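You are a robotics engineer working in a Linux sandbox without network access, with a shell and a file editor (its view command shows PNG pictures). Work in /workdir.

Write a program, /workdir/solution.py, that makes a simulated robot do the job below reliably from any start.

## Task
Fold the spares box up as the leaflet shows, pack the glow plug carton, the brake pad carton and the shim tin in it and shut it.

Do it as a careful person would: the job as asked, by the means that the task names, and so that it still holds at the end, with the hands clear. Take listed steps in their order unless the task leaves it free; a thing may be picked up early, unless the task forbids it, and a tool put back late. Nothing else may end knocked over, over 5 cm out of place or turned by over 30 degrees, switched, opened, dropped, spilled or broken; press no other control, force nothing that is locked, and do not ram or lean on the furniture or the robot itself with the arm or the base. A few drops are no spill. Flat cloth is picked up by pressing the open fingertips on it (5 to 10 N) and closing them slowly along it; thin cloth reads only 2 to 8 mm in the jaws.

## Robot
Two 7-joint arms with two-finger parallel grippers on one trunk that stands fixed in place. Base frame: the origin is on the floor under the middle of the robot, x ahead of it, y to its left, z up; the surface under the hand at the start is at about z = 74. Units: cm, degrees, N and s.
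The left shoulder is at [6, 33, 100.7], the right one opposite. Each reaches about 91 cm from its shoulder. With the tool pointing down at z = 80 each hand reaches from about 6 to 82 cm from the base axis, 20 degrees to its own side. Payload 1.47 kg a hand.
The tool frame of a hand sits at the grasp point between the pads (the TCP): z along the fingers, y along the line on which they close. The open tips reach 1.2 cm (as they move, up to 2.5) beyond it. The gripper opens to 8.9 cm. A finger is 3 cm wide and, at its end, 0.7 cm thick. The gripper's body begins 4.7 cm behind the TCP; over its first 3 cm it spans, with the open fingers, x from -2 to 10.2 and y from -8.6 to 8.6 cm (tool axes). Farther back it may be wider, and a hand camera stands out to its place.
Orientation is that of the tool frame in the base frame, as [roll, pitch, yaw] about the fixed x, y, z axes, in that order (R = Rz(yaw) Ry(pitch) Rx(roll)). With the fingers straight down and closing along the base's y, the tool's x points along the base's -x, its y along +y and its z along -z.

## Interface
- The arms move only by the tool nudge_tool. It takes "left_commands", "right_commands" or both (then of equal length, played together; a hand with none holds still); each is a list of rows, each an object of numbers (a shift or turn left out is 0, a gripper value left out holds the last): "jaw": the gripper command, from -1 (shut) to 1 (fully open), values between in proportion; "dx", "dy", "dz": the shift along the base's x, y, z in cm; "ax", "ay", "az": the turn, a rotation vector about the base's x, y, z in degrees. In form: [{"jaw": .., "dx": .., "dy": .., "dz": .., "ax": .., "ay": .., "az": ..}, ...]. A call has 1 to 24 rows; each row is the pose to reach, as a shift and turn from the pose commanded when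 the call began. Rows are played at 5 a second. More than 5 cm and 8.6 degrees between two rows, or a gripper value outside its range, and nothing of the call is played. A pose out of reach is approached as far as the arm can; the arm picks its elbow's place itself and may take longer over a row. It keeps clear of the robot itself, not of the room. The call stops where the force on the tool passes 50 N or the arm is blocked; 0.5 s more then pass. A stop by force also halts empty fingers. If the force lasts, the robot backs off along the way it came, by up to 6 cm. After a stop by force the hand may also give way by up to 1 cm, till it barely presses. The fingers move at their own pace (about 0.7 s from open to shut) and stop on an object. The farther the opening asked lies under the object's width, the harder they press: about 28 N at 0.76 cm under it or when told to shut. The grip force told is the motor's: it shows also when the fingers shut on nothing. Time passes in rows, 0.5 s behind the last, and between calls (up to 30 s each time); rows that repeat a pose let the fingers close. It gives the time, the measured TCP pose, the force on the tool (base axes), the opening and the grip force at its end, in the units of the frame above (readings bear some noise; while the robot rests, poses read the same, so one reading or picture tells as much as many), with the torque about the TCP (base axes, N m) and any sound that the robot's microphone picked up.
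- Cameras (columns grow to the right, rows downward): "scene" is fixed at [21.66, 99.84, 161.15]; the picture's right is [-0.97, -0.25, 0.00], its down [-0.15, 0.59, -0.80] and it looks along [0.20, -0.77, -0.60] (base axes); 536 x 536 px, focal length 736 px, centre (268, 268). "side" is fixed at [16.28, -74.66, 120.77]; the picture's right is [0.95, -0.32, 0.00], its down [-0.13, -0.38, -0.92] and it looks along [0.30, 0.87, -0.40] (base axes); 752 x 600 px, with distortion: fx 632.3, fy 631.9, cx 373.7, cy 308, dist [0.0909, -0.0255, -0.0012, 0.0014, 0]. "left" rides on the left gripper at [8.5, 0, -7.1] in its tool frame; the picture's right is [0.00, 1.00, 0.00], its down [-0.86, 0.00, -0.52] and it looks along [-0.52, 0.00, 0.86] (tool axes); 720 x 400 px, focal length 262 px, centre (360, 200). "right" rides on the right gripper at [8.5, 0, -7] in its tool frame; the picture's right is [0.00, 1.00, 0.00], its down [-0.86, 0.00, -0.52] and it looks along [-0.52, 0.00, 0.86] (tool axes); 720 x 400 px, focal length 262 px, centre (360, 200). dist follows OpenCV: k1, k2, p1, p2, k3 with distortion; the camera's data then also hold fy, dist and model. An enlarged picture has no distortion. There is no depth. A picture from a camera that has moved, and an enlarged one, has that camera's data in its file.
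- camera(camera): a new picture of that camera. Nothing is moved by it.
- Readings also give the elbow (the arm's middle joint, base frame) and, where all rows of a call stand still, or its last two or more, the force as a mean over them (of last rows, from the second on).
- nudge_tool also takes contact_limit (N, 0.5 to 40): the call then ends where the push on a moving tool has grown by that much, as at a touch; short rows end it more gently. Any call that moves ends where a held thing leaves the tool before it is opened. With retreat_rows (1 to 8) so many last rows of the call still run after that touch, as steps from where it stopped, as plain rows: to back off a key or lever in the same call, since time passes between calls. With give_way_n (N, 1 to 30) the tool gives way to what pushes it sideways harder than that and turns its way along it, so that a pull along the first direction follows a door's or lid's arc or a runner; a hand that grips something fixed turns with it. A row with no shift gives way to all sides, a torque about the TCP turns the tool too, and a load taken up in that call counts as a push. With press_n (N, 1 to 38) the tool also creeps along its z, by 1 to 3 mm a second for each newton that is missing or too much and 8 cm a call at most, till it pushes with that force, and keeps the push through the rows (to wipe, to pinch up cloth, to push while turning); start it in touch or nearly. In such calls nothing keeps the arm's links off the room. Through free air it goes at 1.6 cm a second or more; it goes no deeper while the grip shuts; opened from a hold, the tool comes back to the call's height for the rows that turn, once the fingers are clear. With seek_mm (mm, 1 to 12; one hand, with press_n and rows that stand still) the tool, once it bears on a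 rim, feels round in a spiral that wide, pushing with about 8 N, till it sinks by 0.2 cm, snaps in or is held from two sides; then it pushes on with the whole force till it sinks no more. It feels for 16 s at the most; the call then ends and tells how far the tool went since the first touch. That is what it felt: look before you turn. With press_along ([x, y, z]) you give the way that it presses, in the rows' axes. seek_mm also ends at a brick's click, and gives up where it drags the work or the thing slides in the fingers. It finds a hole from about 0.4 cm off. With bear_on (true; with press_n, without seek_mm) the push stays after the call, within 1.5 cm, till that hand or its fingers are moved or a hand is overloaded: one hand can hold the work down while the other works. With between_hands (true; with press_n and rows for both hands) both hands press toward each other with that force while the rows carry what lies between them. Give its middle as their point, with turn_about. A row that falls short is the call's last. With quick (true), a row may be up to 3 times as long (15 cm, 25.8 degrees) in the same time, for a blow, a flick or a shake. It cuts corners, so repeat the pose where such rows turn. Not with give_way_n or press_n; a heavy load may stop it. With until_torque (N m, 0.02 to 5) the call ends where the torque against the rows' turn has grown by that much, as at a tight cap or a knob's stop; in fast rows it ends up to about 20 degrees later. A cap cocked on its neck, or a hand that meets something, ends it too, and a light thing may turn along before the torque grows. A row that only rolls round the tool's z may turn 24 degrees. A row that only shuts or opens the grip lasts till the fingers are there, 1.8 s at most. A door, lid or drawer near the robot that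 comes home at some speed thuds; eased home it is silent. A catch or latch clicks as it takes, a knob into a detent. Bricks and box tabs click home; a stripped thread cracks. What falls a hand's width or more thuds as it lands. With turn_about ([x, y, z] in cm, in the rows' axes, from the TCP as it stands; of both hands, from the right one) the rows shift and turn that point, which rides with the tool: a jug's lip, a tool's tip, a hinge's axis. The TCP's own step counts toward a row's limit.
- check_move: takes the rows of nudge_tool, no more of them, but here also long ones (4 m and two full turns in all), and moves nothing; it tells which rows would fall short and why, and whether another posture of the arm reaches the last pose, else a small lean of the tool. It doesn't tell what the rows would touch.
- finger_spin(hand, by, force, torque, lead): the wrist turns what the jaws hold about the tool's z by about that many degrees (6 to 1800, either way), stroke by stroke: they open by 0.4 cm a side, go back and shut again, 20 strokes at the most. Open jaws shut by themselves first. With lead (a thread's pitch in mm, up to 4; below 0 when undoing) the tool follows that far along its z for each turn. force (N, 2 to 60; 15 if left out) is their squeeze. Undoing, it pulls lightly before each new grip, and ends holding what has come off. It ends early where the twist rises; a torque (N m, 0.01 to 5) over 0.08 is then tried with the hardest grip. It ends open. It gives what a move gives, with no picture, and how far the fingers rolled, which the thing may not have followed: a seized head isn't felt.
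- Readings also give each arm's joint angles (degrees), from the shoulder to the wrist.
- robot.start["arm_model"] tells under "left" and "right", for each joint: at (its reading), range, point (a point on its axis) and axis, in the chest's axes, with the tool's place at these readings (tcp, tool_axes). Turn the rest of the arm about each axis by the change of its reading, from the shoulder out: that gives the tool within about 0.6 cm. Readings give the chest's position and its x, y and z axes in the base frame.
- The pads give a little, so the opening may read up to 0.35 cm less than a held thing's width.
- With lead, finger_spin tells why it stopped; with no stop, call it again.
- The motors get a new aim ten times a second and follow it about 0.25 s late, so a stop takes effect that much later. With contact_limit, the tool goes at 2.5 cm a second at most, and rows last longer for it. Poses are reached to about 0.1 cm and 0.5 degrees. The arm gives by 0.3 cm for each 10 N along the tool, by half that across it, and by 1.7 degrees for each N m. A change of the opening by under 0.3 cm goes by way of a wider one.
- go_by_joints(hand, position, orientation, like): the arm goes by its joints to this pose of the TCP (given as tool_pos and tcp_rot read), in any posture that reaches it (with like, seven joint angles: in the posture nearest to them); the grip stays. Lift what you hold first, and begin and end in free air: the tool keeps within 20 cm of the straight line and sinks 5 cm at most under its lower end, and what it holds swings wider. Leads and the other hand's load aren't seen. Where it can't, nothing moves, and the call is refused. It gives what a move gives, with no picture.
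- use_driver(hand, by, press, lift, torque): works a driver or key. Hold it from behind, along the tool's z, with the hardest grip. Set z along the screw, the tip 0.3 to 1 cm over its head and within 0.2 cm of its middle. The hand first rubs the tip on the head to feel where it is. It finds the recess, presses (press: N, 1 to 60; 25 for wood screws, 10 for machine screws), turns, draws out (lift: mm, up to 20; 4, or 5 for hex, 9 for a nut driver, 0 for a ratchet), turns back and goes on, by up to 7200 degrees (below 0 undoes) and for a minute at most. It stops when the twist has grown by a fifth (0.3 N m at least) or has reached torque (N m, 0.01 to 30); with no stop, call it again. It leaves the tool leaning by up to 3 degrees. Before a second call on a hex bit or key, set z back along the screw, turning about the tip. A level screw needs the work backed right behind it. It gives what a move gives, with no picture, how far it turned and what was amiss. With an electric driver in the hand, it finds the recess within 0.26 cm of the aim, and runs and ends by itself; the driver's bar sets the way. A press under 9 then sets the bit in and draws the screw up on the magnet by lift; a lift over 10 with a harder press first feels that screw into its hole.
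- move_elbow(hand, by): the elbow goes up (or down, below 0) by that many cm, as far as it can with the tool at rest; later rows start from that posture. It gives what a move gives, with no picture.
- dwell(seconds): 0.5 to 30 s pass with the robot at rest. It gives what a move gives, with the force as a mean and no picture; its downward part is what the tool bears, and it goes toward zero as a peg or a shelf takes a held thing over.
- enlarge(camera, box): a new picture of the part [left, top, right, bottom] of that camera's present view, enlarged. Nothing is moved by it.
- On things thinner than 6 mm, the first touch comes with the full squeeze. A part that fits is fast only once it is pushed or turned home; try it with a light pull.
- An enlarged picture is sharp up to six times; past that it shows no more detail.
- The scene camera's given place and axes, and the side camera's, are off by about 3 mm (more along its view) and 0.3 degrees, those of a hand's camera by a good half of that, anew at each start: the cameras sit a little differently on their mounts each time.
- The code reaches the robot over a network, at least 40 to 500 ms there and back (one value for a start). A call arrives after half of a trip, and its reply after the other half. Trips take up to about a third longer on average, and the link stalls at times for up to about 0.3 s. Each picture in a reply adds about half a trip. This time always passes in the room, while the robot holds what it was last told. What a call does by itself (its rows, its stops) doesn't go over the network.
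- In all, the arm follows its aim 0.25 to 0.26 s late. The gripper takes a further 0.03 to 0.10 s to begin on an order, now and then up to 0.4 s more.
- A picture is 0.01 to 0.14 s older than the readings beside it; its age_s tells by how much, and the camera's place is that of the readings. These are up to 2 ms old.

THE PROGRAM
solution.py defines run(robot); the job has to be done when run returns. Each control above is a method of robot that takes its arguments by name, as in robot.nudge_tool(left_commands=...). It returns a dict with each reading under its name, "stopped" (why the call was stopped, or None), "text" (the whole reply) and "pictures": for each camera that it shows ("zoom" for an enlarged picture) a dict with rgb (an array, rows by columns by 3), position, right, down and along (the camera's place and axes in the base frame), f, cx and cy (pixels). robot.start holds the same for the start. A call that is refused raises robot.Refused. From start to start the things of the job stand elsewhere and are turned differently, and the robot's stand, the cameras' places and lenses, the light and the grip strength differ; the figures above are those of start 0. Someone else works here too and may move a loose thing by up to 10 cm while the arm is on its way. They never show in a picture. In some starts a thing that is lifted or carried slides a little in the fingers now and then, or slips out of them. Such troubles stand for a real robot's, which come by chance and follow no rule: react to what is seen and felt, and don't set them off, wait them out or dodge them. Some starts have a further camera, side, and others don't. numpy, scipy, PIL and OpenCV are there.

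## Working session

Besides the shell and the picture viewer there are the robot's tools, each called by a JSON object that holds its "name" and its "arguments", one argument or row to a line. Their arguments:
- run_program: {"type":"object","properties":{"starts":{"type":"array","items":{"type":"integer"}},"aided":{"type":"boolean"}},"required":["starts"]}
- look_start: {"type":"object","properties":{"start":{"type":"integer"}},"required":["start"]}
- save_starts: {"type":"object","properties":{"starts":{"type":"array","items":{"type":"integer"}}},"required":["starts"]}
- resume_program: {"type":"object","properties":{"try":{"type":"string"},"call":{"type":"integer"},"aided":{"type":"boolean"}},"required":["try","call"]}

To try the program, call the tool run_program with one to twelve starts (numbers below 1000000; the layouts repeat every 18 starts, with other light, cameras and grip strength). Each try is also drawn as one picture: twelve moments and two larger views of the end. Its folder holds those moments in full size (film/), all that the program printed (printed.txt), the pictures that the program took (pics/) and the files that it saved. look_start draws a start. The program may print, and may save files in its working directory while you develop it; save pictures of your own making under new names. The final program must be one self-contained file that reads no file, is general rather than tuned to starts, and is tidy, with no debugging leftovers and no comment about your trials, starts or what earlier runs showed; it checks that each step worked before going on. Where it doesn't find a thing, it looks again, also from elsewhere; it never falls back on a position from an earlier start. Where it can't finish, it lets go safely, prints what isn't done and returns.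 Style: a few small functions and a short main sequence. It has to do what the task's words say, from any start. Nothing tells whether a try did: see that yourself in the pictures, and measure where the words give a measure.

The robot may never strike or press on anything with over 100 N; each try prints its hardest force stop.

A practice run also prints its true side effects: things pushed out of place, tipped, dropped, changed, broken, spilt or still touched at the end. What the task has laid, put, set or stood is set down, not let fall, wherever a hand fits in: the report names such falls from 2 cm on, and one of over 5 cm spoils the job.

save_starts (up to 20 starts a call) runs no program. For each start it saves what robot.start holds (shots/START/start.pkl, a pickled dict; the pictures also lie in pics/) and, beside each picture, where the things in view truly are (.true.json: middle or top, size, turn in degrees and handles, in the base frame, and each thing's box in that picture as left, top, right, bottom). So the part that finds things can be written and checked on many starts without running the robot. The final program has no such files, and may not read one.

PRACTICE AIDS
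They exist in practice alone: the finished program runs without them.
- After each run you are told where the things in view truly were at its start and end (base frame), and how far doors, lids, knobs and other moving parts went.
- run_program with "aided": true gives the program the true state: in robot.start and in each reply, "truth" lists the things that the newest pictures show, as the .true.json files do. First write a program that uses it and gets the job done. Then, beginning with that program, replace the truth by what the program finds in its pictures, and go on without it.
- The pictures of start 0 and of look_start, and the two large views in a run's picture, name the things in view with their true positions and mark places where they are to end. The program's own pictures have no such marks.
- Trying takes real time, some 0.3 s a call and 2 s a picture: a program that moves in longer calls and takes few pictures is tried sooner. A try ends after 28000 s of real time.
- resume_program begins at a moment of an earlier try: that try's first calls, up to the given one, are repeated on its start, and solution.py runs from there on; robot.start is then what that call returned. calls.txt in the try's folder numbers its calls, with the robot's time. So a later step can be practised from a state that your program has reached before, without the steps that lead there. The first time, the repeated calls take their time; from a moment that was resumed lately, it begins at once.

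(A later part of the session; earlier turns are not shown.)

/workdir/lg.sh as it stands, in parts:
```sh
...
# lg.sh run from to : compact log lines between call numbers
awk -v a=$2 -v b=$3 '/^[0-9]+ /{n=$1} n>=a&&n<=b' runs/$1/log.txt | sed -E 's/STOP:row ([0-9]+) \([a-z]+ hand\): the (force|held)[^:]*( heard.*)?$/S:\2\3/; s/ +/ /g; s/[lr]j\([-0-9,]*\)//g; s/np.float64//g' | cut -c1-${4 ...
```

{"name": "run_program", "arguments": {
  "starts": [2,3,4,5,6,7,10,12,17],
  "aided": true
}}

```text
start 2: the program ran to its end; ended at 606 s after 266 calls; force stops 4, the hardest at 54 N; side effects: none; picture: runs/053_start2/film.png
truly, at the start (base frame, cm): spares box middle [43.9, -8.0, 74.1], turned -110.0 degrees; glow plug carton middle [38.7, 12.2, 74.9], turned -17.0 degrees; spares box inside top [44.1, -8.0, 74.3], turned -110.0 degrees; brake pad carton middle [49.2, 12.3, 74.9], turned 144.0 degrees; shim tin middle [43.5, -26.2, 74.9], turned 8.0 degrees; spares box right side middle [40.6, -17.2, 74.1], turned to 0.0 degrees (shut 90.0, open 0.0); spares box right back ear middle [49.4, -20.3, 74.1], turned to 0.0 degrees (shut 90.0, open 0.0); spares box right front ear middle [31.7, -14.0, 74.1], turned to -0.0 degrees (shut 90.0, open 0.0); spares box back wall middle [52.7, -11.1, 74.1], turned to -0.0 degrees (shut 90.0, open 0.0); spares box front wall middle [35.1, -4.9, 74.1], turned to -0.0 degrees (shut 90.0, open 0.0); spares box right lid wing middle [58.3, -22.4, 74.1], turned to 0.0 degrees (shut 90.0, open 0.0); spares box wall top middle [32.8, -4.0, 74.1], turned to -0.0 degrees (shut 90.0, open 0.0); spares box lid middle [61.0, -14.0, 74.1], turned to 0.0 degrees (shut 90.0, open 0.0); spares box inner wall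 middle [30.5, -3.2, 74.1], turned to 0.0 degrees (shut 90.0, open 0.0); spares box left side middle [47.2, 1.3, 74.1], turned to 0.0 degrees (shut 90.0, open 0.0); spares box left back ear middle [55.9, -1.8, 74.1], turned to 0.0 degrees (shut 90.0, open 0.0)
truly, at the end (base frame, cm): spares box middle [48.0, -8.1, 74.1], turned -110.0 degrees; glow plug carton middle [38.7, 12.2, 74.9], turned -17.0 degrees; spares box inside top [48.2, -8.1, 74.3], turned -110.0 degrees; brake pad carton middle [49.2, 12.3, 74.9], turned 144.0 degrees; shim tin middle [43.5, -26.2, 74.9], turned 8.0 degrees; sealed bearing middle [56.5, -47.0, 74.4], turned -90.0 degrees; spares box right side middle [45.4, -15.4, 76.3], turned to 86.7 degrees (shut 90.0, open 0.0); sealed bearing middle [56.5, -53.0, 74.4], turned -90.0 degrees; spares box right front ear middle [39.9, -10.5, 76.4], turned to 89.8 degrees (shut 90.0, open 0.0); spares box right back ear middle [52.6, -15.4, 76.4], turned to 90.9 degrees (shut 90.0, open 0.0); sealed bearing middle [62.5, -47.0, 74.4], turned -90.0 degrees; sealed bearing middle [62.5, -53.0, 74.4], turned -90.0 degrees; spares box inner wall middle [40.3, -5.2, 79.5], turned to 71.1 degrees (shut 90.0, open 0.0); spares box right lid wing middle [62.3, -22.6, 74.6], turned to 0.4 degrees (shut 90.0, open 0.0); spares box wall top middle [38.8, -4.7, 77.9], turned to 19.7 degrees (shut 90.0, open 0.0); spares box front wall middle [40.1, -5.2, 75.9], turned to 52.6 degrees (shut 90.0, open 0.0)
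truly, parts that move: spares box right side turns from 90 (shut) to 0 (open) degrees: 0 at the start, 0 to 146.5 on the way, 86.7 at the end; spares box right back ear turns from 90 (shut) to 0 (open) degrees: 0 at the start, -27.9 to 162.2 on the way, 90.9 at the end; spares box right front ear turns from 90 (shut) to 0 (open) degrees: -0 at the start, -27.9 to 161.5 on the way, 89.8 at the end; spares box back wall turns from 90 (shut) to 0 (open) degrees: -0 at the start, -0 to 7.1 on the way, 2.3 at the end; spares box front wall turns from 90 (shut) to 0 (open) degrees: -0 at the start, -0.3 to 91.3 on the way, 52.6 at the end; spares box right lid wing turns from 90 (shut) to 0 (open) degrees: 0 at the start, 0 to 0.5 on the way, 0.4 at the end; spares box wall top turns from 90 (shut) to 0 (open) degrees: -0 at the start, -0 to 60.8 on the way, 19.7 at the end; spares box lid turns from 90 (shut) to 0 (open) degrees: 0 at the start, -0.6 to 1.6 on the way, -0.1 at the end
Mishap: stopped in row 2 (right hand): the force on the tool passed its limit at 54 N (the readings are from after the stop); the commanded pose is now the measured one
Mishap: stopped in row 2 (right hand): the force on the tool passed its limit at 54 N (the readings are from after the stop); the commanded pose is now the measured one
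Mishap: stopped in row 2 (right hand): the force on the tool passed its limit at 53 N (the readings are from after the stop); the commanded pose is now the measured one
Mishap: stopped in row 2 (right hand): the force on the tool passed its limit at 54 N (the readings are from after the stop); the commanded pose is now the measured one
Not done: fold the tray, raise the back wall, pack the spares, bring the box round, shut the lid
END real 892s LS=86 LF=86 LB=92 RS=88 RF=90 RB=92 WT=19 IW=71 FW=54 BW=2 LID=-0

start 3: the program ran to its end; ended at 731 s after 328 calls; force stops 4, the hardest at 54 N; side effects: none; picture: runs/053_start3/film.png
truly, at the start (base frame, cm): spares box middle [45.0, -7.3, 74.1], turned -82.0 degrees; glow plug carton middle [36.4, 11.9, 74.9], turned 73.0 degrees; spares box inside top [45.2, -7.2, 74.3], turned -82.0 degrees; brake pad carton middle [54.0, 11.3, 74.9], turned -55.0 degrees; shim tin middle [41.3, -29.1, 74.9], turned 78.0 degrees; spares box left side middle [43.7, 2.5, 74.1], turned to 0.0 degrees (shut 90.0, open 0.0); spares box left back ear middle [52.9, 3.7, 74.1], turned to 0.0 degrees (shut 90.0, open 0.0); spares box left front ear middle [34.2, 1.2, 74.1], turned to -0.0 degrees (shut 90.0, open 0.0); spares box right front ear middle [36.8, -18.2, 74.1], turned to -0.0 degrees (shut 90.0, open 0.0); spares box left lid wing middle [62.0, 3.9, 74.1], turned to 0.0 degrees (shut 90.0, open 0.0); spares box right side middle [46.3, -17.0, 74.1], turned to 0.0 degrees (shut 90.0, open 0.0); spares box back wall middle [54.2, -6.0, 74.1], turned to -0.0 degrees (shut 90.0, open 0.0); spares box front wall middle [35.7, -8.5, 74.1], turned to -0.0 degrees (shut 90.0, open 0.0); spares box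 wall top middle [33.3, -8.8, 74.1], turned to -0.0 degrees (shut 90.0, open 0.0); spares box right back ear middle [55.5, -15.7, 74.1], turned to 0.0 degrees (shut 90.0, open 0.0); spares box lid middle [63.0, -4.8, 74.1], turned to 0.0 degrees (shut 90.0, open 0.0)
truly, at the end (base frame, cm): spares box middle [47.6, -7.0, 74.1], turned -85.0 degrees; glow plug carton middle [36.4, 11.9, 74.9], turned 73.0 degrees; spares box inside top [47.8, -6.9, 74.3], turned -85.0 degrees; brake pad carton middle [54.0, 11.3, 74.9], turned -55.0 degrees; shim tin middle [41.3, -29.1, 74.9], turned 78.0 degrees; sealed bearing middle [56.5, -52.0, 74.4], turned -90.0 degrees; spares box right front ear middle [41.1, -12.6, 76.4], turned to 86.3 degrees (shut 90.0, open 0.0); spares box right side middle [48.3, -14.7, 76.3], turned to 87.2 degrees (shut 90.0, open 0.0); sealed bearing middle [56.5, -58.0, 74.4], turned -90.0 degrees; spares box inner wall middle [38.8, -7.8, 79.6], turned to 71.9 degrees (shut 90.0, open 0.0); spares box wall top middle [37.5, -7.9, 77.7], turned to 9.4 degrees (shut 90.0, open 0.0); sealed bearing middle [62.5, -52.0, 74.4], turned -90.0 degrees; spares box front wall middle [39.1, -7.7, 75.8], turned to 49.9 degrees (shut 90.0, open 0.0); sealed bearing middle [62.5, -58.0, 74.4], turned -90.0 degrees; spares box right back ear middle [54.9, -11.6, 76.4], turned to 90.0 degrees (shut 90.0, open 0.0); input shaft middle [71.0, -50.5, 78.3], turned -90.0 degrees
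truly, parts that move: spares box left side turns from 90 (shut) to 0 (open) degrees: 0 at the start, 0 to 146 on the way, 87.5 at the end; spares box left back ear turns from 90 (shut) to 0 (open) degrees: 0 at the start, -27.8 to 162 on the way, 89.5 at the end; spares box left front ear turns from 90 (shut) to 0 (open) degrees: -0 at the start, -27.9 to 161.1 on the way, 86.3 at the end; spares box right front ear turns from 90 (shut) to 0 (open) degrees: -0 at the start, -26.6 to 163.9 on the way, 86.3 at the end; spares box left lid wing turns from 90 (shut) to 0 (open) degrees: 0 at the start, 0 to 0 on the way, -0 at the end; spares box right side turns from 90 (shut) to 0 (open) degrees: 0 at the start, 0 to 145.5 on the way, 87.2 at the end; spares box back wall turns from 90 (shut) to 0 (open) degrees: -0 at the start, -0 to 2.4 on the way, -0 at the end; spares box front wall turns from 90 (shut) to 0 (open) degrees: -0 at the start, -0.3 to 90.8 on the way, 49.9 at the end
Mishap: stopped in row 2 (right hand): the force on the tool passed its limit at 50 N (the readings are from after the stop); the commanded pose is now the measured one
Mishap: stopped in row 2 (right hand): the force on the tool passed its limit at 50 N (the readings are from after the stop); the commanded pose is now the measured one
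Mishap: stopped in row 2 (right hand): the force on the tool passed its limit at 50 N (the readings are from after the stop); the commanded pose is now the measured one
Mishap: stopped in row 2 (right hand): the force on the tool passed its limit at 54 N (the readings are from after the stop); the commanded pose is now the measured one
Not done: fold the tray, raise the back wall, pack the spares, bring the box round, shut the lid
END real 1080s LS=88 LF=86 LB=90 RS=87 RF=86 RB=91 WT=9 IW=72 FW=50 BW=0

start 4: the program ran to its end; ended at 687 s after 308 calls; force stops 0; side effects: none; picture: runs/053_start4/film.png
truly, at the start (base frame, cm): spares box middle [49.6, 3.0, 74.1], turned -72.0 degrees; glow plug carton middle [32.8, 17.9, 74.9], turned 17.0 degrees; spares box inside top [49.7, 3.1, 74.3], turned -72.0 degrees; brake pad carton middle [44.6, 21.1, 74.9], turned 66.0 degrees; shim tin middle [38.3, -28.7, 74.9], turned -175.0 degrees; spares box left side middle [46.6, 12.4, 74.1], turned to 0.0 degrees (shut 90.0, open 0.0); spares box left front ear middle [37.5, 9.5, 74.1], turned to -0.0 degrees (shut 90.0, open 0.0); spares box left back ear middle [55.4, 15.2, 74.1], turned to 0.0 degrees (shut 90.0, open 0.0); spares box front wall middle [40.7, 0.2, 74.1], turned to -0.0 degrees (shut 90.0, open 0.0); spares box right front ear middle [43.5, -9.2, 74.1], turned to -0.0 degrees (shut 90.0, open 0.0); spares box wall top middle [38.3, -0.5, 74.1], turned to -0.0 degrees (shut 90.0, open 0.0); spares box back wall middle [58.4, 5.9, 74.1], turned to -0.0 degrees (shut 90.0, open 0.0); spares box inner wall middle [36.0, -1.3, 74.1], turned to 0.0 degrees (shut 90.0, open 0.0); spares box left lid wing middle [64.4, 17.0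, 74.1], turned to 0.0 degrees (shut 90.0, open 0.0); spares box right side middle [52.5, -6.3, 74.1], turned to 0.0 degrees (shut 90.0, open 0.0); spares box lid middle [66.8, 8.6, 74.1], turned to 0.0 degrees (shut 90.0, open 0.0)
truly, at the end (base frame, cm): spares box middle [44.8, 3.7, 74.1], turned -73.0 degrees; glow plug carton middle [32.8, 17.9, 74.9], turned 17.0 degrees; spares box inside top [44.9, 3.7, 74.3], turned -73.0 degrees; brake pad carton middle [44.6, 21.1, 74.9], turned 66.0 degrees; shim tin middle [38.3, -28.7, 74.9], turned -175.0 degrees; sealed bearing middle [56.5, -42.0, 74.4], turned -90.0 degrees; sealed bearing middle [56.5, -48.0, 74.4], turned -90.0 degrees; sealed bearing middle [62.5, -42.0, 74.4], turned -90.0 degrees; spares box left side middle [42.5, 11.2, 76.3], turned to 86.1 degrees (shut 90.0, open 0.0); sealed bearing middle [62.5, -48.0, 74.4], turned -90.0 degrees; spares box left back ear middle [49.8, 10.8, 76.4], turned to 89.8 degrees (shut 90.0, open 0.0); spares box left front ear middle [36.5, 6.6, 76.5], turned to 85.0 degrees (shut 90.0, open 0.0); spares box left lid wing middle [59.8, 17.3, 75.9], turned to 0.1 degrees (shut 90.0, open 0.0); spares box right front ear middle [40.1, -4.3, 77.3], turned to 92.4 degrees (shut 90.0, open 0.0)
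truly, parts that move: spares box left side turns from 90 (shut) to 0 (open) degrees: 0 at the start, 0 to 144.3 on the way, 86.1 at the end; spares box left front ear turns from 90 (shut) to 0 (open) degrees: -0 at the start, -23.4 to 164.8 on the way, 85 at the end; spares box left back ear turns from 90 (shut) to 0 (open) degrees: 0 at the start, -23.3 to 162.2 on the way, 89.8 at the end; spares box front wall turns from 90 (shut) to 0 (open) degrees: -0 at the start, -0.2 to 91.8 on the way, 36.2 at the end; spares box right front ear turns from 90 (shut) to 0 (open) degrees: -0 at the start, -23.7 to 162.6 on the way, 92.4 at the end; spares box wall top turns from 90 (shut) to 0 (open) degrees: -0 at the start, -0 to 68.1 on the way, 19.8 at the end; spares box back wall turns from 90 (shut) to 0 (open) degrees: -0 at the start, -0 to 23.5 on the way, 9.1 at the end; spares box inner wall turns from 90 (shut) to 0 (open) degrees: 0 at the start, 0 to 122.5 on the way, 71.8 at the end
Mishap: the box is not where it was
Mishap: the front wall is not locked
Mishap: the box is not where it was
Mishap: the box is not where it was
Not done: fold the tray, raise the back wall, pack the spares, bring the box round, shut the lid
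END real 1030s LS=86 LF=86 LB=91 RS=61 RF=92 RB=41 WT=20 IW=72 FW=36 BW=8 LID=0

start 5: the program ran to its end; ended at 517 s after 263 calls; force stops 4, the hardest at 54 N; side effects: none; picture: runs/053_start5/film.png
truly, at the start (base frame, cm): spares box middle [36.6, -3.4, 74.1], turned -88.0 degrees; glow plug carton middle [25.4, 14.5, 74.9], turned -111.0 degrees; spares box inside top [36.8, -3.4, 74.3], turned -88.0 degrees; brake pad carton middle [39.3, 14.4, 74.9], turned 124.0 degrees; shim tin middle [32.3, -27.6, 74.9], turned -106.0 degrees; input shaft middle [66.0, -45.5, 78.3], turned -90.0 degrees; spares box left back ear middle [45.5, 6.7, 74.1], turned to 0.0 degrees (shut 90.0, open 0.0); spares box left lid wing middle [54.7, 6.0, 74.1], turned to 0.0 degrees (shut 90.0, open 0.0); spares box right lid wing middle [55.3, -11.6, 74.1], turned to 0.0 degrees (shut 90.0, open 0.0); spares box right back ear middle [46.2, -12.9, 74.1], turned to 0.0 degrees (shut 90.0, open 0.0); sealed bearing middle [57.5, -47.0, 74.4], turned -90.0 degrees; spares box left side middle [36.3, 6.4, 74.1], turned to 0.0 degrees (shut 90.0, open 0.0); sealed bearing middle [51.5, -47.0, 74.4], turned -90.0 degrees; geared output shaft middle [66.0, -52.5, 77.3], turned -90.0 degrees; spares box lid middle [54.7, -2.8, 74.1], turned to 0.0 degrees (shut 90.0, open 0.0); spares box back wall middle [45.9, -3.1, 74.1], turned to -0.0 degrees (shut 90.0, open 0.0)
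truly, at the end (base frame, cm): spares box middle [41.8, -2.7, 74.1], turned -88.0 degrees; glow plug carton middle [25.4, 14.5, 74.9], turned -111.0 degrees; spares box inside top [42.0, -2.7, 74.3], turned -88.0 degrees; brake pad carton middle [39.3, 14.4, 74.9], turned 124.0 degrees; shim tin middle [32.3, -27.6, 74.9], turned -106.0 degrees; sealed bearing middle [51.5, -47.0, 74.4], turned -90.0 degrees; sealed bearing middle [51.5, -53.0, 74.4], turned -90.0 degrees; sealed bearing middle [57.5, -47.0, 74.4], turned -90.0 degrees; sealed bearing middle [57.5, -53.0, 74.4], turned -90.0 degrees; spares box right side middle [42.1, -10.5, 76.3], turned to 87.4 degrees (shut 90.0, open 0.0); input shaft middle [66.0, -45.5, 78.3], turned -90.0 degrees; spares box right front ear middle [35.1, -8.0, 76.4], turned to 88.6 degrees (shut 90.0, open 0.0); geared output shaft middle [66.0, -52.5, 77.3], turned -90.0 degrees; spares box inner wall middle [33.6, -3.0, 79.5], turned to 68.0 degrees (shut 90.0, open 0.0); spares box right back ear middle [48.9, -7.7, 76.4], turned to 87.7 degrees (shut 90.0, open 0.0); spares box left side middle [41.5, 5.0, 76.3], turned to 87.3 degrees (shut 90.0, open 0.0)
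truly, parts that move: spares box left back ear turns from 90 (shut) to 0 (open) degrees: 0 at the start, -27.3 to 162.1 on the way, 89.1 at the end; spares box left lid wing turns from 90 (shut) to 0 (open) degrees: 0 at the start, 0 to 0.2 on the way, 0.2 at the end; spares box right lid wing turns from 90 (shut) to 0 (open) degrees: 0 at the start, 0 to 0.3 on the way, 0.3 at the end; spares box right back ear turns from 90 (shut) to 0 (open) degrees: 0 at the start, -27.7 to 164 on the way, 87.7 at the end; spares box left side turns from 90 (shut) to 0 (open) degrees: 0 at the start, 0 to 145.8 on the way, 87.3 at the end; spares box lid turns from 90 (shut) to 0 (open) degrees: 0 at the start, -0.4 to 1.8 on the way, -0.1 at the end; spares box back wall turns from 90 (shut) to 0 (open) degrees: -0 at the start, -0 to 5.5 on the way, 2.3 at the end; spares box lid flap turns from 90 (shut) to 0 (open) degrees: 0 at the start, 0 to 0 on the way, 0 at the end
Mishap: stopped in row 2 (right hand): the force on the tool passed its limit at 54 N (the readings are from after the stop); the commanded pose is now the measured one
Mishap: stopped in row 2 (right hand): the force on the tool passed its limit at 50 N (the readings are from after the stop); the commanded pose is now the measured one
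Mishap: stopped in row 2 (right hand): the force on the tool passed its limit at 50 N (the readings are from after the stop); the commanded pose is now the measured one
Mishap: stopped in row 2 (right hand): the force on the tool passed its limit at 53 N (the readings are from after the stop); the commanded pose is now the measured one
Not done: fold the tray, raise the back wall, pack the spares, bring the box round, shut the lid
END real 787s LS=87 LF=89 LB=90 RS=87 RF=89 RB=88 WT=23 IW=68 FW=52 BW=3 LID=0

start 6: the program ran to its end; ended at 554 s after 266 calls; force stops 0; side effects: none; picture: runs/053_start6/film.png
truly, at the start (base frame, cm): spares box middle [40.1, 2.1, 74.1], turned -113.0 degrees; glow plug carton middle [46.2, 20.2, 74.9], turned 123.0 degrees; spares box inside top [40.2, 2.1, 74.3], turned -113.0 degrees; brake pad carton middle [39.7, 20.4, 74.9], turned -98.0 degrees; shim tin middle [36.1, -19.6, 74.9], turned 100.0 degrees; spares box left front ear middle [35.3, 14.9, 74.1], turned to -0.0 degrees (shut 90.0, open 0.0); spares box right back ear middle [44.7, -10.5, 74.1], turned to 0.0 degrees (shut 90.0, open 0.0); spares box left side middle [44.0, 11.2, 74.1], turned to 0.0 degrees (shut 90.0, open 0.0); spares box right lid wing middle [53.4, -13.3, 74.1], turned to 0.0 degrees (shut 90.0, open 0.0); spares box right side middle [36.2, -6.9, 74.1], turned to 0.0 degrees (shut 90.0, open 0.0); spares box back wall middle [48.6, -1.6, 74.1], turned to -0.0 degrees (shut 90.0, open 0.0); spares box lid middle [56.7, -5.1, 74.1], turned to 0.0 degrees (shut 90.0, open 0.0); spares box left back ear middle [52.5, 7.4, 74.1], turned to 0.0 degrees (shut 90.0, open 0.0); spares box front wall middle [31.5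, 5.9, 74.1], turned to -0.0 degrees (shut 90.0, open 0.0); spares box wall top middle [29.2, 6.9, 74.1], turned to -0.0 degrees (shut 90.0, open 0.0); spares box inner wall middle [27.0, 7.8, 74.1], turned to 0.0 degrees (shut 90.0, open 0.0)
truly, at the end (base frame, cm): spares box middle [37.7, 2.8, 74.1], turned -102.0 degrees; glow plug carton middle [34.5, 0.3, 75.2], turned 77.0 degrees; spares box inside top [37.9, 2.8, 74.3], turned -102.0 degrees; brake pad carton middle [37.4, 7.1, 75.2], turned 167.0 degrees; shim tin middle [40.9, 2.6, 75.2], turned 103.0 degrees; sealed bearing middle [51.5, -42.0, 74.4], turned -90.0 degrees; sealed bearing middle [51.5, -48.0, 74.4], turned -90.0 degrees; sealed bearing middle [57.5, -42.0, 74.4], turned -90.0 degrees; sealed bearing middle [57.5, -48.0, 74.4], turned -90.0 degrees; spares box left side middle [39.4, 10.3, 76.3], turned to 89.0 degrees (shut 90.0, open 0.0); spares box left lid wing middle [39.6, 9.8, 76.8], turned to 87.3 degrees (shut 90.0, open 0.0); spares box left front ear middle [32.1, 9.1, 76.3], turned to 89.5 degrees (shut 90.0, open 0.0); spares box wall top middle [31.0, 4.3, 78.5], turned to 88.3 degrees (shut 90.0, open 0.0); spares box right lid wing middle [36.4, -4.4, 76.8], turned to 87.2 degrees (shut 90.0, open 0.0); spares box right side middle [36.1, -4.7, 76.3], turned to 89.0 degrees (shut 90.0, open 0.0); spares box left back ear middle [45.6, 6.4, 76.3], turned to 89.5 degrees (shut 90.0, open 0.0)
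truly, parts that move: spares box left front ear turns from 90 (shut) to 0 (open) degrees: -0 at the start, -27.2 to 163.6 on the way, 89.5 at the end; spares box right back ear turns from 90 (shut) to 0 (open) degrees: 0 at the start, -21.3 to 161.7 on the way, 89.5 at the end; spares box left side turns from 90 (shut) to 0 (open) degrees: 0 at the start, 0 to 145.7 on the way, 89 at the end; spares box right lid wing turns from 90 (shut) to 0 (open) degrees: 0 at the start, -1.9 to 87.2 on the way, 87.2 at the end; spares box right side turns from 90 (shut) to 0 (open) degrees: 0 at the start, 0 to 143.6 on the way, 89 at the end; spares box back wall turns from 90 (shut) to 0 (open) degrees: -0 at the start, -0.8 to 90.6 on the way, 89.1 at the end; spares box lid turns from 90 (shut) to 0 (open) degrees: 0 at the start, -0.2 to 90.8 on the way, 90.8 at the end; spares box left back ear turns from 90 (shut) to 0 (open) degrees: 0 at the start, -27.2 to 160.7 on the way, 89.5 at the end
Mishap: the box is not where it was
The box is packed and shut.
END real 827s RS=88 RF=90 RB=90 LS=88 LF=90 LB=89 WT=87 IW=92 FW=89 BW=89 LID=91 RW=87 LW=86 FL=88

start 7: the program ran to its end; ended at 508 s after 246 calls; force stops 4, the hardest at 54 N; side effects: none; picture: runs/053_start7/film.png
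truly, at the start (base frame, cm): spares box middle [42.6, -8.4, 74.1], turned -106.0 degrees; glow plug carton middle [41.4, 12.8, 74.9], turned -34.0 degrees; spares box inside top [42.8, -8.4, 74.3], turned -106.0 degrees; brake pad carton middle [24.2, 13.1, 74.9], turned 51.0 degrees; shim tin middle [43.2, -28.2, 74.9], turned -26.0 degrees; spares box left front ear middle [36.1, 3.7, 74.1], turned to -0.0 degrees (shut 90.0, open 0.0); spares box right side middle [39.9, -17.8, 74.1], turned to 0.0 degrees (shut 90.0, open 0.0); spares box left side middle [45.3, 1.1, 74.1], turned to 0.0 degrees (shut 90.0, open 0.0); spares box right back ear middle [48.8, -20.3, 74.1], turned to 0.0 degrees (shut 90.0, open 0.0); spares box right front ear middle [30.8, -15.2, 74.1], turned to -0.0 degrees (shut 90.0, open 0.0); spares box front wall middle [33.6, -5.8, 74.1], turned to -0.0 degrees (shut 90.0, open 0.0); spares box wall top middle [31.2, -5.1, 74.1], turned to -0.0 degrees (shut 90.0, open 0.0); spares box inner wall middle [28.9, -4.5, 74.1], turned to 0.0 degrees (shut 90.0, open 0.0); spares box back wall middle [51.6, -10.9, 74.1], turned to -0.0 degrees (shut 90.0, open 0.0); spares box right lid wing middle [57.9, -21.9, 74.1], turned to 0.0 degrees (shut 90.0, open 0.0); spares box left back ear middle [54.2, -1.5, 74.1], turned to 0.0 degrees (shut 90.0, open 0.0)
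truly, at the end (base frame, cm): spares box middle [46.6, -8.3, 74.1], turned -107.0 degrees; glow plug carton middle [41.4, 12.8, 74.9], turned -34.0 degrees; spares box inside top [46.8, -8.3, 74.3], turned -107.0 degrees; brake pad carton middle [24.2, 13.1, 74.9], turned 51.0 degrees; shim tin middle [43.2, -28.2, 74.9], turned -26.0 degrees; sealed bearing middle [51.5, -47.0, 74.4], turned -90.0 degrees; sealed bearing middle [51.5, -53.0, 74.4], turned -90.0 degrees; sealed bearing middle [57.5, -47.0, 74.4], turned -90.0 degrees; spares box right side middle [44.3, -15.7, 76.3], turned to 86.1 degrees (shut 90.0, open 0.0); sealed bearing middle [57.5, -53.0, 74.4], turned -90.0 degrees; spares box right front ear middle [38.4, -11.1, 76.5], turned to 86.4 degrees (shut 90.0, open 0.0); spares box right back ear middle [51.6, -15.4, 76.5], turned to 89.4 degrees (shut 90.0, open 0.0); input shaft middle [66.0, -45.5, 78.3], turned -90.0 degrees; spares box inner wall middle [38.7, -5.9, 79.6], turned to 65.6 degrees (shut 90.0, open 0.0); geared output shaft middle [66.0, -52.5, 77.3], turned -90.0 degrees; spares box right lid wing middle [61.6, -22.1, 74.7], turned to 0.2 degrees (shut 90.0, open 0.0)
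truly, parts that move: spares box left front ear turns from 90 (shut) to 0 (open) degrees: -0 at the start, -24.1 to 162.5 on the way, 86.2 at the end; spares box right side turns from 90 (shut) to 0 (open) degrees: 0 at the start, 0 to 143.9 on the way, 86.1 at the end; spares box left side turns from 90 (shut) to 0 (open) degrees: 0 at the start, 0 to 144.6 on the way, 86.5 at the end; spares box right back ear turns from 90 (shut) to 0 (open) degrees: 0 at the start, -22.3 to 165.2 on the way, 89.4 at the end; spares box right front ear turns from 90 (shut) to 0 (open) degrees: -0 at the start, -22.3 to 162.5 on the way, 86.4 at the end; spares box front wall turns from 90 (shut) to 0 (open) degrees: -0 at the start, -0.3 to 91.2 on the way, 52.6 at the end; spares box wall top turns from 90 (shut) to 0 (open) degrees: -0 at the start, -0 to 69.1 on the way, 23.2 at the end; spares box inner wall turns from 90 (shut) to 0 (open) degrees: 0 at the start, 0 to 113.7 on the way, 65.6 at the end
Mishap: stopped in row 2 (right hand): the force on the tool passed its limit at 51 N (the readings are from after the stop); the commanded pose is now the measured one
Mishap: stopped in row 2 (right hand): the force on the tool passed its limit at 54 N (the readings are from after the stop); the commanded pose is now the measured one
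Mishap: stopped in row 2 (right hand): the force on the tool passed its limit at 51 N (the readings are from after the stop); the commanded pose is now the measured one
Mishap: stopped in row 2 (right hand): the force on the tool passed its limit at 52 N (the readings are from after the stop); the commanded pose is now the measured one
Not done: fold the tray, raise the back wall, pack the spares, bring the box round, shut the lid
END real 776s LS=87 LF=86 LB=92 RS=86 RF=86 RB=90 WT=23 IW=66 FW=53 BW=3 LID=-0

start 10: the program ran to its end; ended at 566 s after 284 calls; force stops 4, the hardest at 50 N; side effects: none; picture: runs/053_start10/film.png
truly, at the start (base frame, cm): spares box middle [56.0, -3.8, 74.1], turned -55.0 degrees; glow plug carton middle [38.5, 7.5, 74.9], turned 39.0 degrees; spares box inside top [56.2, -3.7, 74.3], turned -55.0 degrees; brake pad carton middle [57.1, 17.7, 74.9], turned 5.0 degrees; shim tin middle [63.3, -23.8, 74.9], turned -104.0 degrees; spares box inner wall middle [44.4, -12.1, 74.1], turned to 0.0 degrees (shut 90.0, open 0.0); spares box wall top middle [46.4, -10.7, 74.1], turned to -0.0 degrees (shut 90.0, open 0.0); spares box right front ear middle [53.9, -17.4, 74.1], turned to -0.0 degrees (shut 90.0, open 0.0); spares box front wall middle [48.4, -9.3, 74.1], turned to -0.0 degrees (shut 90.0, open 0.0); spares box left side middle [50.3, 4.2, 74.1], turned to 0.0 degrees (shut 90.0, open 0.0); spares box left back ear middle [57.9, 9.5, 74.1], turned to 0.0 degrees (shut 90.0, open 0.0); spares box left front ear middle [42.6, -1.4, 74.1], turned to -0.0 degrees (shut 90.0, open 0.0); spares box right side middle [61.7, -11.8, 74.1], turned to 0.0 degrees (shut 90.0, open 0.0); spares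 box left lid wing middle [65.9, 14.0, 74.1], turned to 0.0 degrees (shut 90.0, open 0.0); spares box back wall middle [63.6, 1.6, 74.1], turned to -0.0 degrees (shut 90.0, open 0.0)
truly, at the end (base frame, cm): spares box middle [54.6, -6.0, 74.1], turned -57.0 degrees; glow plug carton middle [38.5, 7.5, 74.9], turned 39.0 degrees; spares box inside top [54.8, -5.9, 74.3], turned -57.0 degrees; brake pad carton middle [57.1, 17.7, 74.9], turned 5.0 degrees; shim tin middle [63.3, -23.8, 74.9], turned -104.0 degrees; spares box wall top middle [46.4, -11.4, 77.9], turned to 23.5 degrees (shut 90.0, open 0.0); spares box inner wall middle [47.8, -10.4, 79.3], turned to 72.1 degrees (shut 90.0, open 0.0); spares box right front ear middle [51.6, -14.0, 76.4], turned to 87.5 degrees (shut 90.0, open 0.0); spares box front wall middle [47.6, -10.6, 75.9], turned to 52.3 degrees (shut 90.0, open 0.0); spares box left front ear middle [46.0, -5.5, 76.5], turned to 87.3 degrees (shut 90.0, open 0.0); spares box right side middle [58.9, -12.4, 76.3], turned to 87.4 degrees (shut 90.0, open 0.0)
truly, parts that move: spares box inner wall turns from 90 (shut) to 0 (open) degrees: 0 at the start, 0 to 120.9 on the way, 72.1 at the end; spares box wall top turns from 90 (shut) to 0 (open) degrees: -0 at the start, -0 to 79.6 on the way, 23.5 at the end; spares box right front ear turns from 90 (shut) to 0 (open) degrees: -0 at the start, -27.9 to 163 on the way, 87.5 at the end; spares box front wall turns from 90 (shut) to 0 (open) degrees: -0 at the start, -0.2 to 91.3 on the way, 52.3 at the end; spares box left side turns from 90 (shut) to 0 (open) degrees: 0 at the start, 0 to 144.6 on the way, 86.6 at the end; spares box left back ear turns from 90 (shut) to 0 (open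) degrees: 0 at the start, -24.2 to 160.8 on the way, 87.9 at the end; spares box left front ear turns from 90 (shut) to 0 (open) degrees: -0 at the start, -24.2 to 162.6 on the way, 87.3 at the end; spares box right side turns from 90 (shut) to 0 (open) degrees: 0 at the start, 0 to 146.3 on the way, 87.4 at the end
Mishap: stopped in row 3 (right hand): the force on the tool passed its limit at 50 N (the readings are from after the stop); the commanded pose is now the measured one
Mishap: stopped in row 2 (right hand): the force on the tool passed its limit at 50 N (the readings are from after the stop); the commanded pose is now the measured one
Mishap: stopped in row 3 (right hand): the force on the tool passed its limit at 50 N (the readings are from after the stop); the commanded pose is now the measured one
Mishap: stopped in row 3 (right hand): the force on the tool passed its limit at 50 N (the readings are from after the stop); the commanded pose is now the measured one
Not done: fold the tray, raise the back wall, pack the spares, bring the box round, shut the lid
END real 846s LS=87 LF=87 LB=89 RS=87 RF=87 RB=88 WT=24 IW=72 FW=52 BW=3

start 12: the program ran to its end; ended at 598 s after 284 calls; force stops 4, the hardest at 64 N; side effects: none; picture: runs/053_start12/film.png
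truly, at the start (base frame, cm): spares box middle [37.6, 3.3, 74.1], turned -121.0 degrees; glow plug carton middle [28.0, 22.4, 74.9], turned 103.0 degrees; spares box inside top [37.7, 3.3, 74.3], turned -121.0 degrees; brake pad carton middle [45.5, 21.5, 74.9], turned 108.0 degrees; shim tin middle [35.3, -18.1, 74.9], turned 146.0 degrees; spares box left side middle [42.6, 11.8, 74.1], turned to 0.0 degrees (shut 90.0, open 0.0); spares box left front ear middle [34.4, 16.6, 74.1], turned to -0.0 degrees (shut 90.0, open 0.0); spares box left back ear middle [50.6, 7.0, 74.1], turned to 0.0 degrees (shut 90.0, open 0.0); spares box right back ear middle [40.5, -9.8, 74.1], turned to 0.0 degrees (shut 90.0, open 0.0); spares box right side middle [32.5, -5.1, 74.1], turned to 0.0 degrees (shut 90.0, open 0.0); spares box right lid wing middle [48.8, -13.7, 74.1], turned to 0.0 degrees (shut 90.0, open 0.0); spares box back wall middle [45.6, -1.4, 74.1], turned to -0.0 degrees (shut 90.0, open 0.0); spares box front wall middle [29.6, 8.1, 74.1], turned to -0.0 degrees (shut 90.0, open 0.0); spares box wall top middle [27.4, 9.4, 74.1], turned to -0.0 degrees (shut 90.0, open 0.0); spares box lid middle [53.1, -6.0, 74.1], turned to 0.0 degrees (shut 90.0, open 0.0); spares box inner wall middle [25.3, 10.7, 74.1], turned to 0.0 degrees (shut 90.0, open 0.0)
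truly, at the end (base frame, cm): spares box middle [41.0, -0.2, 74.1], turned -118.0 degrees; glow plug carton middle [28.0, 22.4, 74.9], turned 103.0 degrees; spares box inside top [41.1, -0.3, 74.3], turned -118.0 degrees; brake pad carton middle [51.8, 19.9, 74.9], turned 122.0 degrees; shim tin middle [35.3, -18.1, 74.9], turned 146.0 degrees; sealed bearing middle [51.5, -37.0, 74.4], turned -90.0 degrees; sealed bearing middle [51.5, -43.0, 74.4], turned -90.0 degrees; sealed bearing middle [57.5, -37.0, 74.4], turned -90.0 degrees; sealed bearing middle [57.5, -43.0, 74.4], turned -90.0 degrees; input shaft middle [66.0, -35.5, 78.3], turned -90.0 degrees; spares box right lid wing middle [53.2, -16.6, 74.9], turned to 0.0 degrees (shut 90.0, open 0.0); geared output shaft middle [66.0, -42.5, 77.3], turned -90.0 degrees; spares box left front ear middle [37.2, 7.4, 76.4], turned to 88.3 degrees (shut 90.0, open 0.0); spares box right side middle [37.4, -7.1, 76.3], turned to 87.5 degrees (shut 90.0, open 0.0); spares box right back ear middle [44.6, -8.1, 76.4], turned to 87.9 degrees (shut 90.0, open 0.0); spares box inner wall middle [33.8, 3.5, 79.4], turned to 71.6 degrees (shut 90.0, open 0.0)
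truly, parts that move: spares box left side turns from 90 (shut) to 0 (open) degrees: 0 at the start, 0 to 145.6 on the way, 87.2 at the end; spares box left front ear turns from 90 (shut) to 0 (open) degrees: -0 at the start, -26.9 to 162.7 on the way, 88.3 at the end; spares box left back ear turns from 90 (shut) to 0 (open) degrees: 0 at the start, -26.9 to 162.6 on the way, 89.8 at the end; spares box right back ear turns from 90 (shut) to 0 (open) degrees: 0 at the start, -27.9 to 161.4 on the way, 87.9 at the end; spares box right side turns from 90 (shut) to 0 (open) degrees: 0 at the start, 0 to 146.1 on the way, 87.5 at the end; spares box right lid wing turns from 90 (shut) to 0 (open) degrees: 0 at the start, 0 to 0 on the way, 0 at the end; spares box back wall turns from 90 (shut) to 0 (open) degrees: -0 at the start, -0 to 19.1 on the way, 4.1 at the end; spares box front wall turns from 90 (shut) to 0 (open) degrees: -0 at the start, -0.2 to 91.5 on the way, 52.8 at the end
Mishap: stopped in row 2 (left hand): the force on the tool passed its limit at 54 N (the readings are from after the stop); the commanded pose is now the measured one
Mishap: stopped in row 2 (left hand): the force on the tool passed its limit at 64 N (the readings are from after the stop); the commanded pose is now the measured one
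Mishap: stopped in row 2 (left hand): the force on the tool passed its limit at 52 N (the readings are from after the stop); the commanded pose is now the measured one
Mishap: stopped in row 2 (left hand): the force on the tool passed its limit at 50 N (the readings are from after the stop); the commanded pose is now the measured one
Not done: fold the tray, raise the back wall, pack the spares, bring the box round, shut the lid
END real 887s RS=88 RF=89 RB=89 LS=87 LF=89 LB=91 WT=22 IW=72 FW=53 BW=4 LID=-0

start 17: the program ran to its end; ended at 598 s after 290 calls; force stops 0; side effects: none; picture: runs/053_start17/film.png
truly, at the start (base frame, cm): spares box middle [53.9, -4.4, 74.1], turned -43.0 degrees; glow plug carton middle [39.6, 10.8, 74.9], turned 172.0 degrees; spares box inside top [54.0, -4.2, 74.3], turned -43.0 degrees; brake pad carton middle [45.8, 17.5, 74.9], turned 50.0 degrees; shim tin middle [79.5, -11.9, 74.9], turned 71.0 degrees; spares box right front ear middle [54.6, -18.0, 74.1], turned to -0.0 degrees (shut 90.0, open 0.0); spares box right side middle [61.1, -11.1, 74.1], turned to 0.0 degrees (shut 90.0, open 0.0); spares box inner wall middle [44.2, -14.8, 74.1], turned to 0.0 degrees (shut 90.0, open 0.0); spares box wall top middle [45.8, -13.0, 74.1], turned to -0.0 degrees (shut 90.0, open 0.0); spares box left lid wing middle [60.0, 15.1, 74.1], turned to 0.0 degrees (shut 90.0, open 0.0); spares box front wall middle [47.5, -11.2, 74.1], turned to -0.0 degrees (shut 90.0, open 0.0); spares box left back ear middle [53.1, 9.1, 74.1], turned to 0.0 degrees (shut 90.0, open 0.0); spares box left side middle [46.7, 2.3, 74.1], turned to 0.0 degrees (shut 90.0, open 0.0); spares box right back ear middle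 [67.4, -4.3, 74.1], turned to 0.0 degrees (shut 90.0, open 0.0); spares box lid middle [66.3, 8.9, 74.1], turned to 0.0 degrees (shut 90.0, open 0.0); spares box back wall middle [60.3, 2.5, 74.1], turned to -0.0 degrees (shut 90.0, open 0.0)
truly, at the end (base frame, cm): spares box middle [45.5, -10.1, 74.1], turned -90.0 degrees; glow plug carton middle [43.6, -14.1, 75.2], turned 179.0 degrees; spares box inside top [45.6, -10.1, 74.3], turned -90.0 degrees; brake pad carton middle [43.8, -6.2, 75.2], turned 0.0 degrees; shim tin middle [48.7, -8.8, 75.2], turned 148.0 degrees; spares box right lid wing middle [45.6, -17.3, 76.9], turned to 87.2 degrees (shut 90.0, open 0.0); spares box right side middle [45.5, -17.8, 76.3], turned to 88.9 degrees (shut 90.0, open 0.0); spares box right front ear middle [38.6, -15.0, 76.3], turned to 89.5 degrees (shut 90.0, open 0.0); spares box wall top middle [38.6, -10.1, 78.5], turned to 84.7 degrees (shut 90.0, open 0.0); spares box lid flap middle [39.3, -10.1, 76.8], turned to 90.6 degrees (shut 90.0, open 0.0); spares box front wall middle [38.3, -10.1, 76.3], turned to 89.3 degrees (shut 90.0, open 0.0); spares box inner wall middle [39.0, -10.1, 76.4], turned to 94.3 degrees (shut 90.0, open 0.0); spares box right back ear middle [52.3, -15.3, 76.3], turned to 89.7 degrees (shut 90.0, open 0.0); spares box lid middle [45.9, -10.1, 78.5], turned to 89.5 degrees (shut 90.0, open 0.0); spares box back wall middle [52.6, -10.1, 76.3], turned to 90.3 degrees (shut 90.0, open 0.0); spares box left front ear middle [38.6, -5.1, 76.3], turned to 89.5 degrees (shut 90.0, open 0.0)
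truly, parts that move: spares box right front ear turns from 90 (shut) to 0 (open) degrees: -0 at the start, -21.9 to 165.8 on the way, 89.5 at the end; spares box right side turns from 90 (shut) to 0 (open) degrees: 0 at the start, 0 to 143.8 on the way, 88.9 at the end; spares box inner wall turns from 90 (shut) to 0 (open) degrees: 0 at the start, 0 to 109.8 on the way, 94.3 at the end; spares box wall top turns from 90 (shut) to 0 (open) degrees: -0 at the start, -0 to 87.9 on the way, 84.7 at the end; spares box left lid wing turns from 90 (shut) to 0 (open) degrees: 0 at the start, 0 to 96.9 on the way, 87.2 at the end; spares box front wall turns from 90 (shut) to 0 (open) degrees: -0 at the start, -0.2 to 90.6 on the way, 89.3 at the end; spares box left back ear turns from 90 (shut) to 0 (open) degrees: 0 at the start, -27.9 to 162.2 on the way, 89.7 at the end; spares box left side turns from 90 (shut) to 0 (open) degrees: 0 at the start, 0 to 146.2 on the way, 89 at the end
The box is packed and shut.
END real 876s LS=89 LF=90 LB=90 RS=88 RF=90 RB=90 WT=86 IW=94 FW=90 BW=91 LID=90 LW=86 RW=86 FL=91
```

```bash
cd /workdir; for s in 2 3 4 5 6 7 10 12 17; do echo "# $s"; n=$(grep -n "pinch_front" runs/053_start$s/log.txt | head -1 | cut -d: -f1); sed -n "$((n-3)),$((n+6))p" runs/053_start$s/log.txt | sed -E 's/STOP:row ([0-9]+) \([a-z]+ hand\): the (force|held)[^:]*( heard.*)?$/S:\2\3/; s/ +/ /g; s/[lr]j\([-0-9,]*\)//g; s/_front//' | cut -c1-135; done
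```

```text
# 2
121 roll l(-3.5,0.0,3.0)F(2,0,5) LF=93 RF=92 WT=59 IW=76 
122 roll l(-3.5,0.0,2.8)F(1,-0,5) LF=89 RF=90 FW=87 WT=61 
123 roll l(-8.6,0.1,8.4) FW=52 WT=33 IW=43 
124 pinch l(-8.6,-0.1,3.6)w5.98 
125 pinch l(-5.0,0.1,3.4)F(-1,0,2)w4.19 LF=92 FW=90 WT=48 IW=62 
126 pinch l(-5.0,-0.0,2.8)F(-5,2,4)w4.26 RF=93 WT=53 IW=66 
127 pinch l(-6.9,0.1,0.8)F(-3,1,0)w0.93 LS=88 LF=90 RF=90 WT=58 IW=121 
128 pinch l(-6.6,0.0,1.1)w3.03 FW=88 WT=51 IW=107 
129 pinch l(-7.0,0.1,7.9) LS=86 LF=88 RF=88 FW=52 WT=33 IW=66 
130 press l(-6.9,0.0,6.0)w0.00 IW=67 
# 3
121 roll l(-3.6,-0.1,2.8)F(1,1,4) RF=89 FW=88 WT=23 IW=114 
122 roll l(-3.6,-0.1,2.7)F(1,-0,4) IW=116 
123 roll l(-8.5,0.2,8.3) FW=52 WT=10 IW=67 
124 pinch l(-8.5,0.0,3.6)w5.99 
125 pinch l(-5.2,0.0,3.5)F(-2,2,5)w4.29 RF=92 FW=89 IW=94 
126 pinch l(-5.1,0.0,3.0)w5.59 FW=81 IW=73 S:held
127 pinch l(-5.2,-0.1,2.9)F(-3,0,1) FW=89 IW=68 
128 pinch l(-6.8,-0.1,1.1)F(-1,-3,-1)w3.52 FW=79 WT=6 IW=72 
129 pinch l(-6.8,-0.1,1.1)w3.52 
130 pinch l(-6.8,-0.0,1.2)F(1,-3,-4)w3.52 
# 4
121 roll l(-3.6,-0.2,3.0)F(2,-1,7) LF=94 WT=65 IW=68 
122 roll l(-3.7,-0.1,2.8)F(1,-1,4) LF=89 RF=89 FW=87 WT=68 
123 roll l(-8.7,0.1,8.4) FW=52 WT=38 IW=38 
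124 pinch l(-8.8,-0.1,3.7)w6.00 
125 pinch l(-5.2,-0.0,3.5)F(-1,1,2)w4.09 LF=92 RF=93 FW=91 WT=54 IW=54 
126 pinch l(-5.3,-0.1,2.8) WT=60 IW=60 
127 pinch l(-6.9,-0.1,0.8)F(-1,-4,0)w0.91 LS=88 RS=88 LF=90 RF=90 IW=120 
128 pinch l(-6.7,-0.1,1.0)w3.08 FW=88 WT=57 IW=103 
129 pinch l(-6.9,-0.1,8.0) LF=88 RF=88 FW=52 WT=38 IW=63 
130 press l(-6.8,-0.1,6.0)w0.00 
# 5
119 roll l(-3.6,-0.0,2.8)F(2,0,6) LS=88 FW=87 WT=78 IW=58 
120 roll l(-3.6,-0.0,2.8)F(1,-0,4) WT=80 
121 roll l(-8.6,0.1,8.2) FW=52 WT=45 IW=31 
122 pinch l(-8.7,-0.1,3.8)w6.04 
123 pinch l(-5.1,-0.0,3.5)F(-2,0,3)w4.21 LF=90 FW=91 WT=64 IW=42 
124 pinch l(-5.1,-0.1,2.8)F(-2,-0,4) WT=70 IW=48 
125 pinch l(-6.9,0.1,0.8)F(3,-1,-4)w0.91 RS=88 WT=66 IW=114 S:held
126 pinch l(-6.9,0.1,0.8)F(-4,-2,-5)w0.91 
127 pinch l(-6.8,0.1,0.9)w3.04 FW=88 IW=97 
128 pinch l(-6.6,-0.1,8.1) LF=88 FW=52 WT=45 IW=62 
# 6
122 roll r(-3.7,0.2,2.9)F(1,-1,5) LS=88 RS=88 RF=92 WT=82 IW=51 
123 roll r(-3.8,0.2,2.8)F(1,0,4) LF=89 RF=89 FW=87 WT=87 IW=48 
124 roll r(-9.0,0.0,8.6) RS=86 FW=52 WT=49 IW=26 
125 pinch r(-8.9,0.2,3.9)w6.01 
126 pinch r(-5.2,0.2,3.5)F(-3,0,2)w4.20 LF=93 RF=94 FW=91 WT=69 IW=36 
127 pinch r(-5.2,0.2,2.9)F(-3,-0,2) WT=75 IW=41 
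128 pinch r(-6.8,0.2,1.2)F(-5,-0,1)w0.90 RS=88 LF=90 RF=90 WT=71 IW=109 
129 pinch r(-6.9,0.2,1.2)w3.04 IW=107 
130 pinch r(-6.8,0.2,8.0) 
131 press r(-6.7,0.3,6.2)w0.02 
# 7
122 roll l(-3.6,-0.0,3.0)F(3,-0,7) LF=89 RF=89 FW=87 WT=68 IW=70 
123 roll l(-3.6,-0.0,2.9)F(2,-0,5) WT=69 
124 roll l(-8.5,0.0,8.3) FW=52 WT=38 IW=39 
125 pinch l(-8.6,0.1,3.6)w6.05 
126 pinch l(-5.0,0.0,3.4)w4.18 LF=91 RF=91 FW=88 WT=56 IW=54 
127 pinch l(-5.2,0.0,2.8) WT=63 IW=60 
128 pinch l(-6.1,0.1,0.9)F(13,-5,-3)w3.69 LF=89 RF=89 FW=85 WT=28 IW=106 box(42.6, -8.1, -17.0, 0) 
129 pinch l(-6.2,0.1,1.0)F(11,-3,-3)w3.63 
130 pinch l(-6.2,0.1,1.0)F(12,-4,-5)w3.60 WT=26 
131 pinch l(-6.3,0.2,1.1)F(11,-5,-6)w3.60 IW=108 
# 10
122 roll l(-3.6,-0.2,3.1)F(2,1,5) LF=94 RF=94 WT=75 IW=57 
123 roll l(-3.7,-0.2,3.0)F(1,-0,5) LS=88 RS=88 LF=89 RF=89 FW=87 WT=80 IW=54 
124 roll l(-8.6,-0.0,8.3) FW=52 WT=44 IW=30 
125 pinch l(-8.6,0.0,3.8)w6.06 
126 pinch l(-5.2,-0.1,3.6)F(-0,0,2)w4.25 LF=91 FW=89 WT=65 IW=42 
127 pinch l(-5.1,-0.0,2.9) LF=94 RF=92 FW=91 WT=72 IW=46 
128 pinch l(-6.8,0.1,0.9)F(-3,0,-0)w0.92 LF=90 RF=90 WT=70 IW=110 
129 pinch l(-6.7,-0.1,1.2)w3.08 FW=88 WT=63 IW=97 
130 pinch l(-6.8,-0.0,8.1) FW=52 WT=44 IW=58 
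131 press l(-6.8,-0.1,6.0)w0.02 
# 12
121 roll r(-3.7,0.3,2.9)F(2,0,4) LS=88 FW=87 WT=77 IW=58 
122 roll r(-3.7,0.3,2.9)F(1,1,4) 
123 roll r(-8.6,0.0,8.2) FW=52 WT=44 IW=32 
124 pinch r(-8.8,0.0,3.7)w6.03 
125 pinch r(-5.2,0.1,3.4)F(-2,1,3)w4.20 LF=92 RF=91 FW=91 WT=64 IW=44 
126 pinch r(-5.2,0.1,2.8) RS=88 WT=70 IW=48 S:held
127 pinch r(-5.2,0.1,2.8)F(-2,1,2) 
128 pinch r(-6.8,-0.1,0.8)F(-2,1,-0)w0.92 LF=90 RF=90 IW=110 
129 pinch r(-6.6,0.2,1.2)w3.09 FW=88 WT=62 IW=96 
130 pinch r(-6.7,-0.0,8.3) FW=52 WT=44 IW=58 
# 17
151 roll l(-3.8,-0.0,2.8)F(2,-0,4) RS=88 FW=87 WT=81 IW=56 
152 roll l(-3.8,-0.0,2.8)F(2,0,4) RF=89 
153 roll l(-8.7,0.1,8.4) RS=86 LF=89 FW=52 WT=46 IW=29 
154 pinch l(-8.8,0.1,3.8)w6.07 
155 pinch l(-5.3,0.0,3.4)F(-1,-1,1)w4.20 LF=90 RF=93 FW=90 WT=67 IW=42 
156 pinch l(-5.2,0.0,2.9)F(-2,-0,3) RF=95 WT=72 IW=45 
157 pinch l(-6.9,0.1,0.9)F(-1,2,-2)w0.91 RS=88 RF=90 WT=70 IW=110 
158 pinch l(-6.9,0.1,1.1)w3.01 IW=108 
159 pinch l(-6.9,0.5,7.7) 
160 press l(-6.8,0.2,5.9)w0.00 
```

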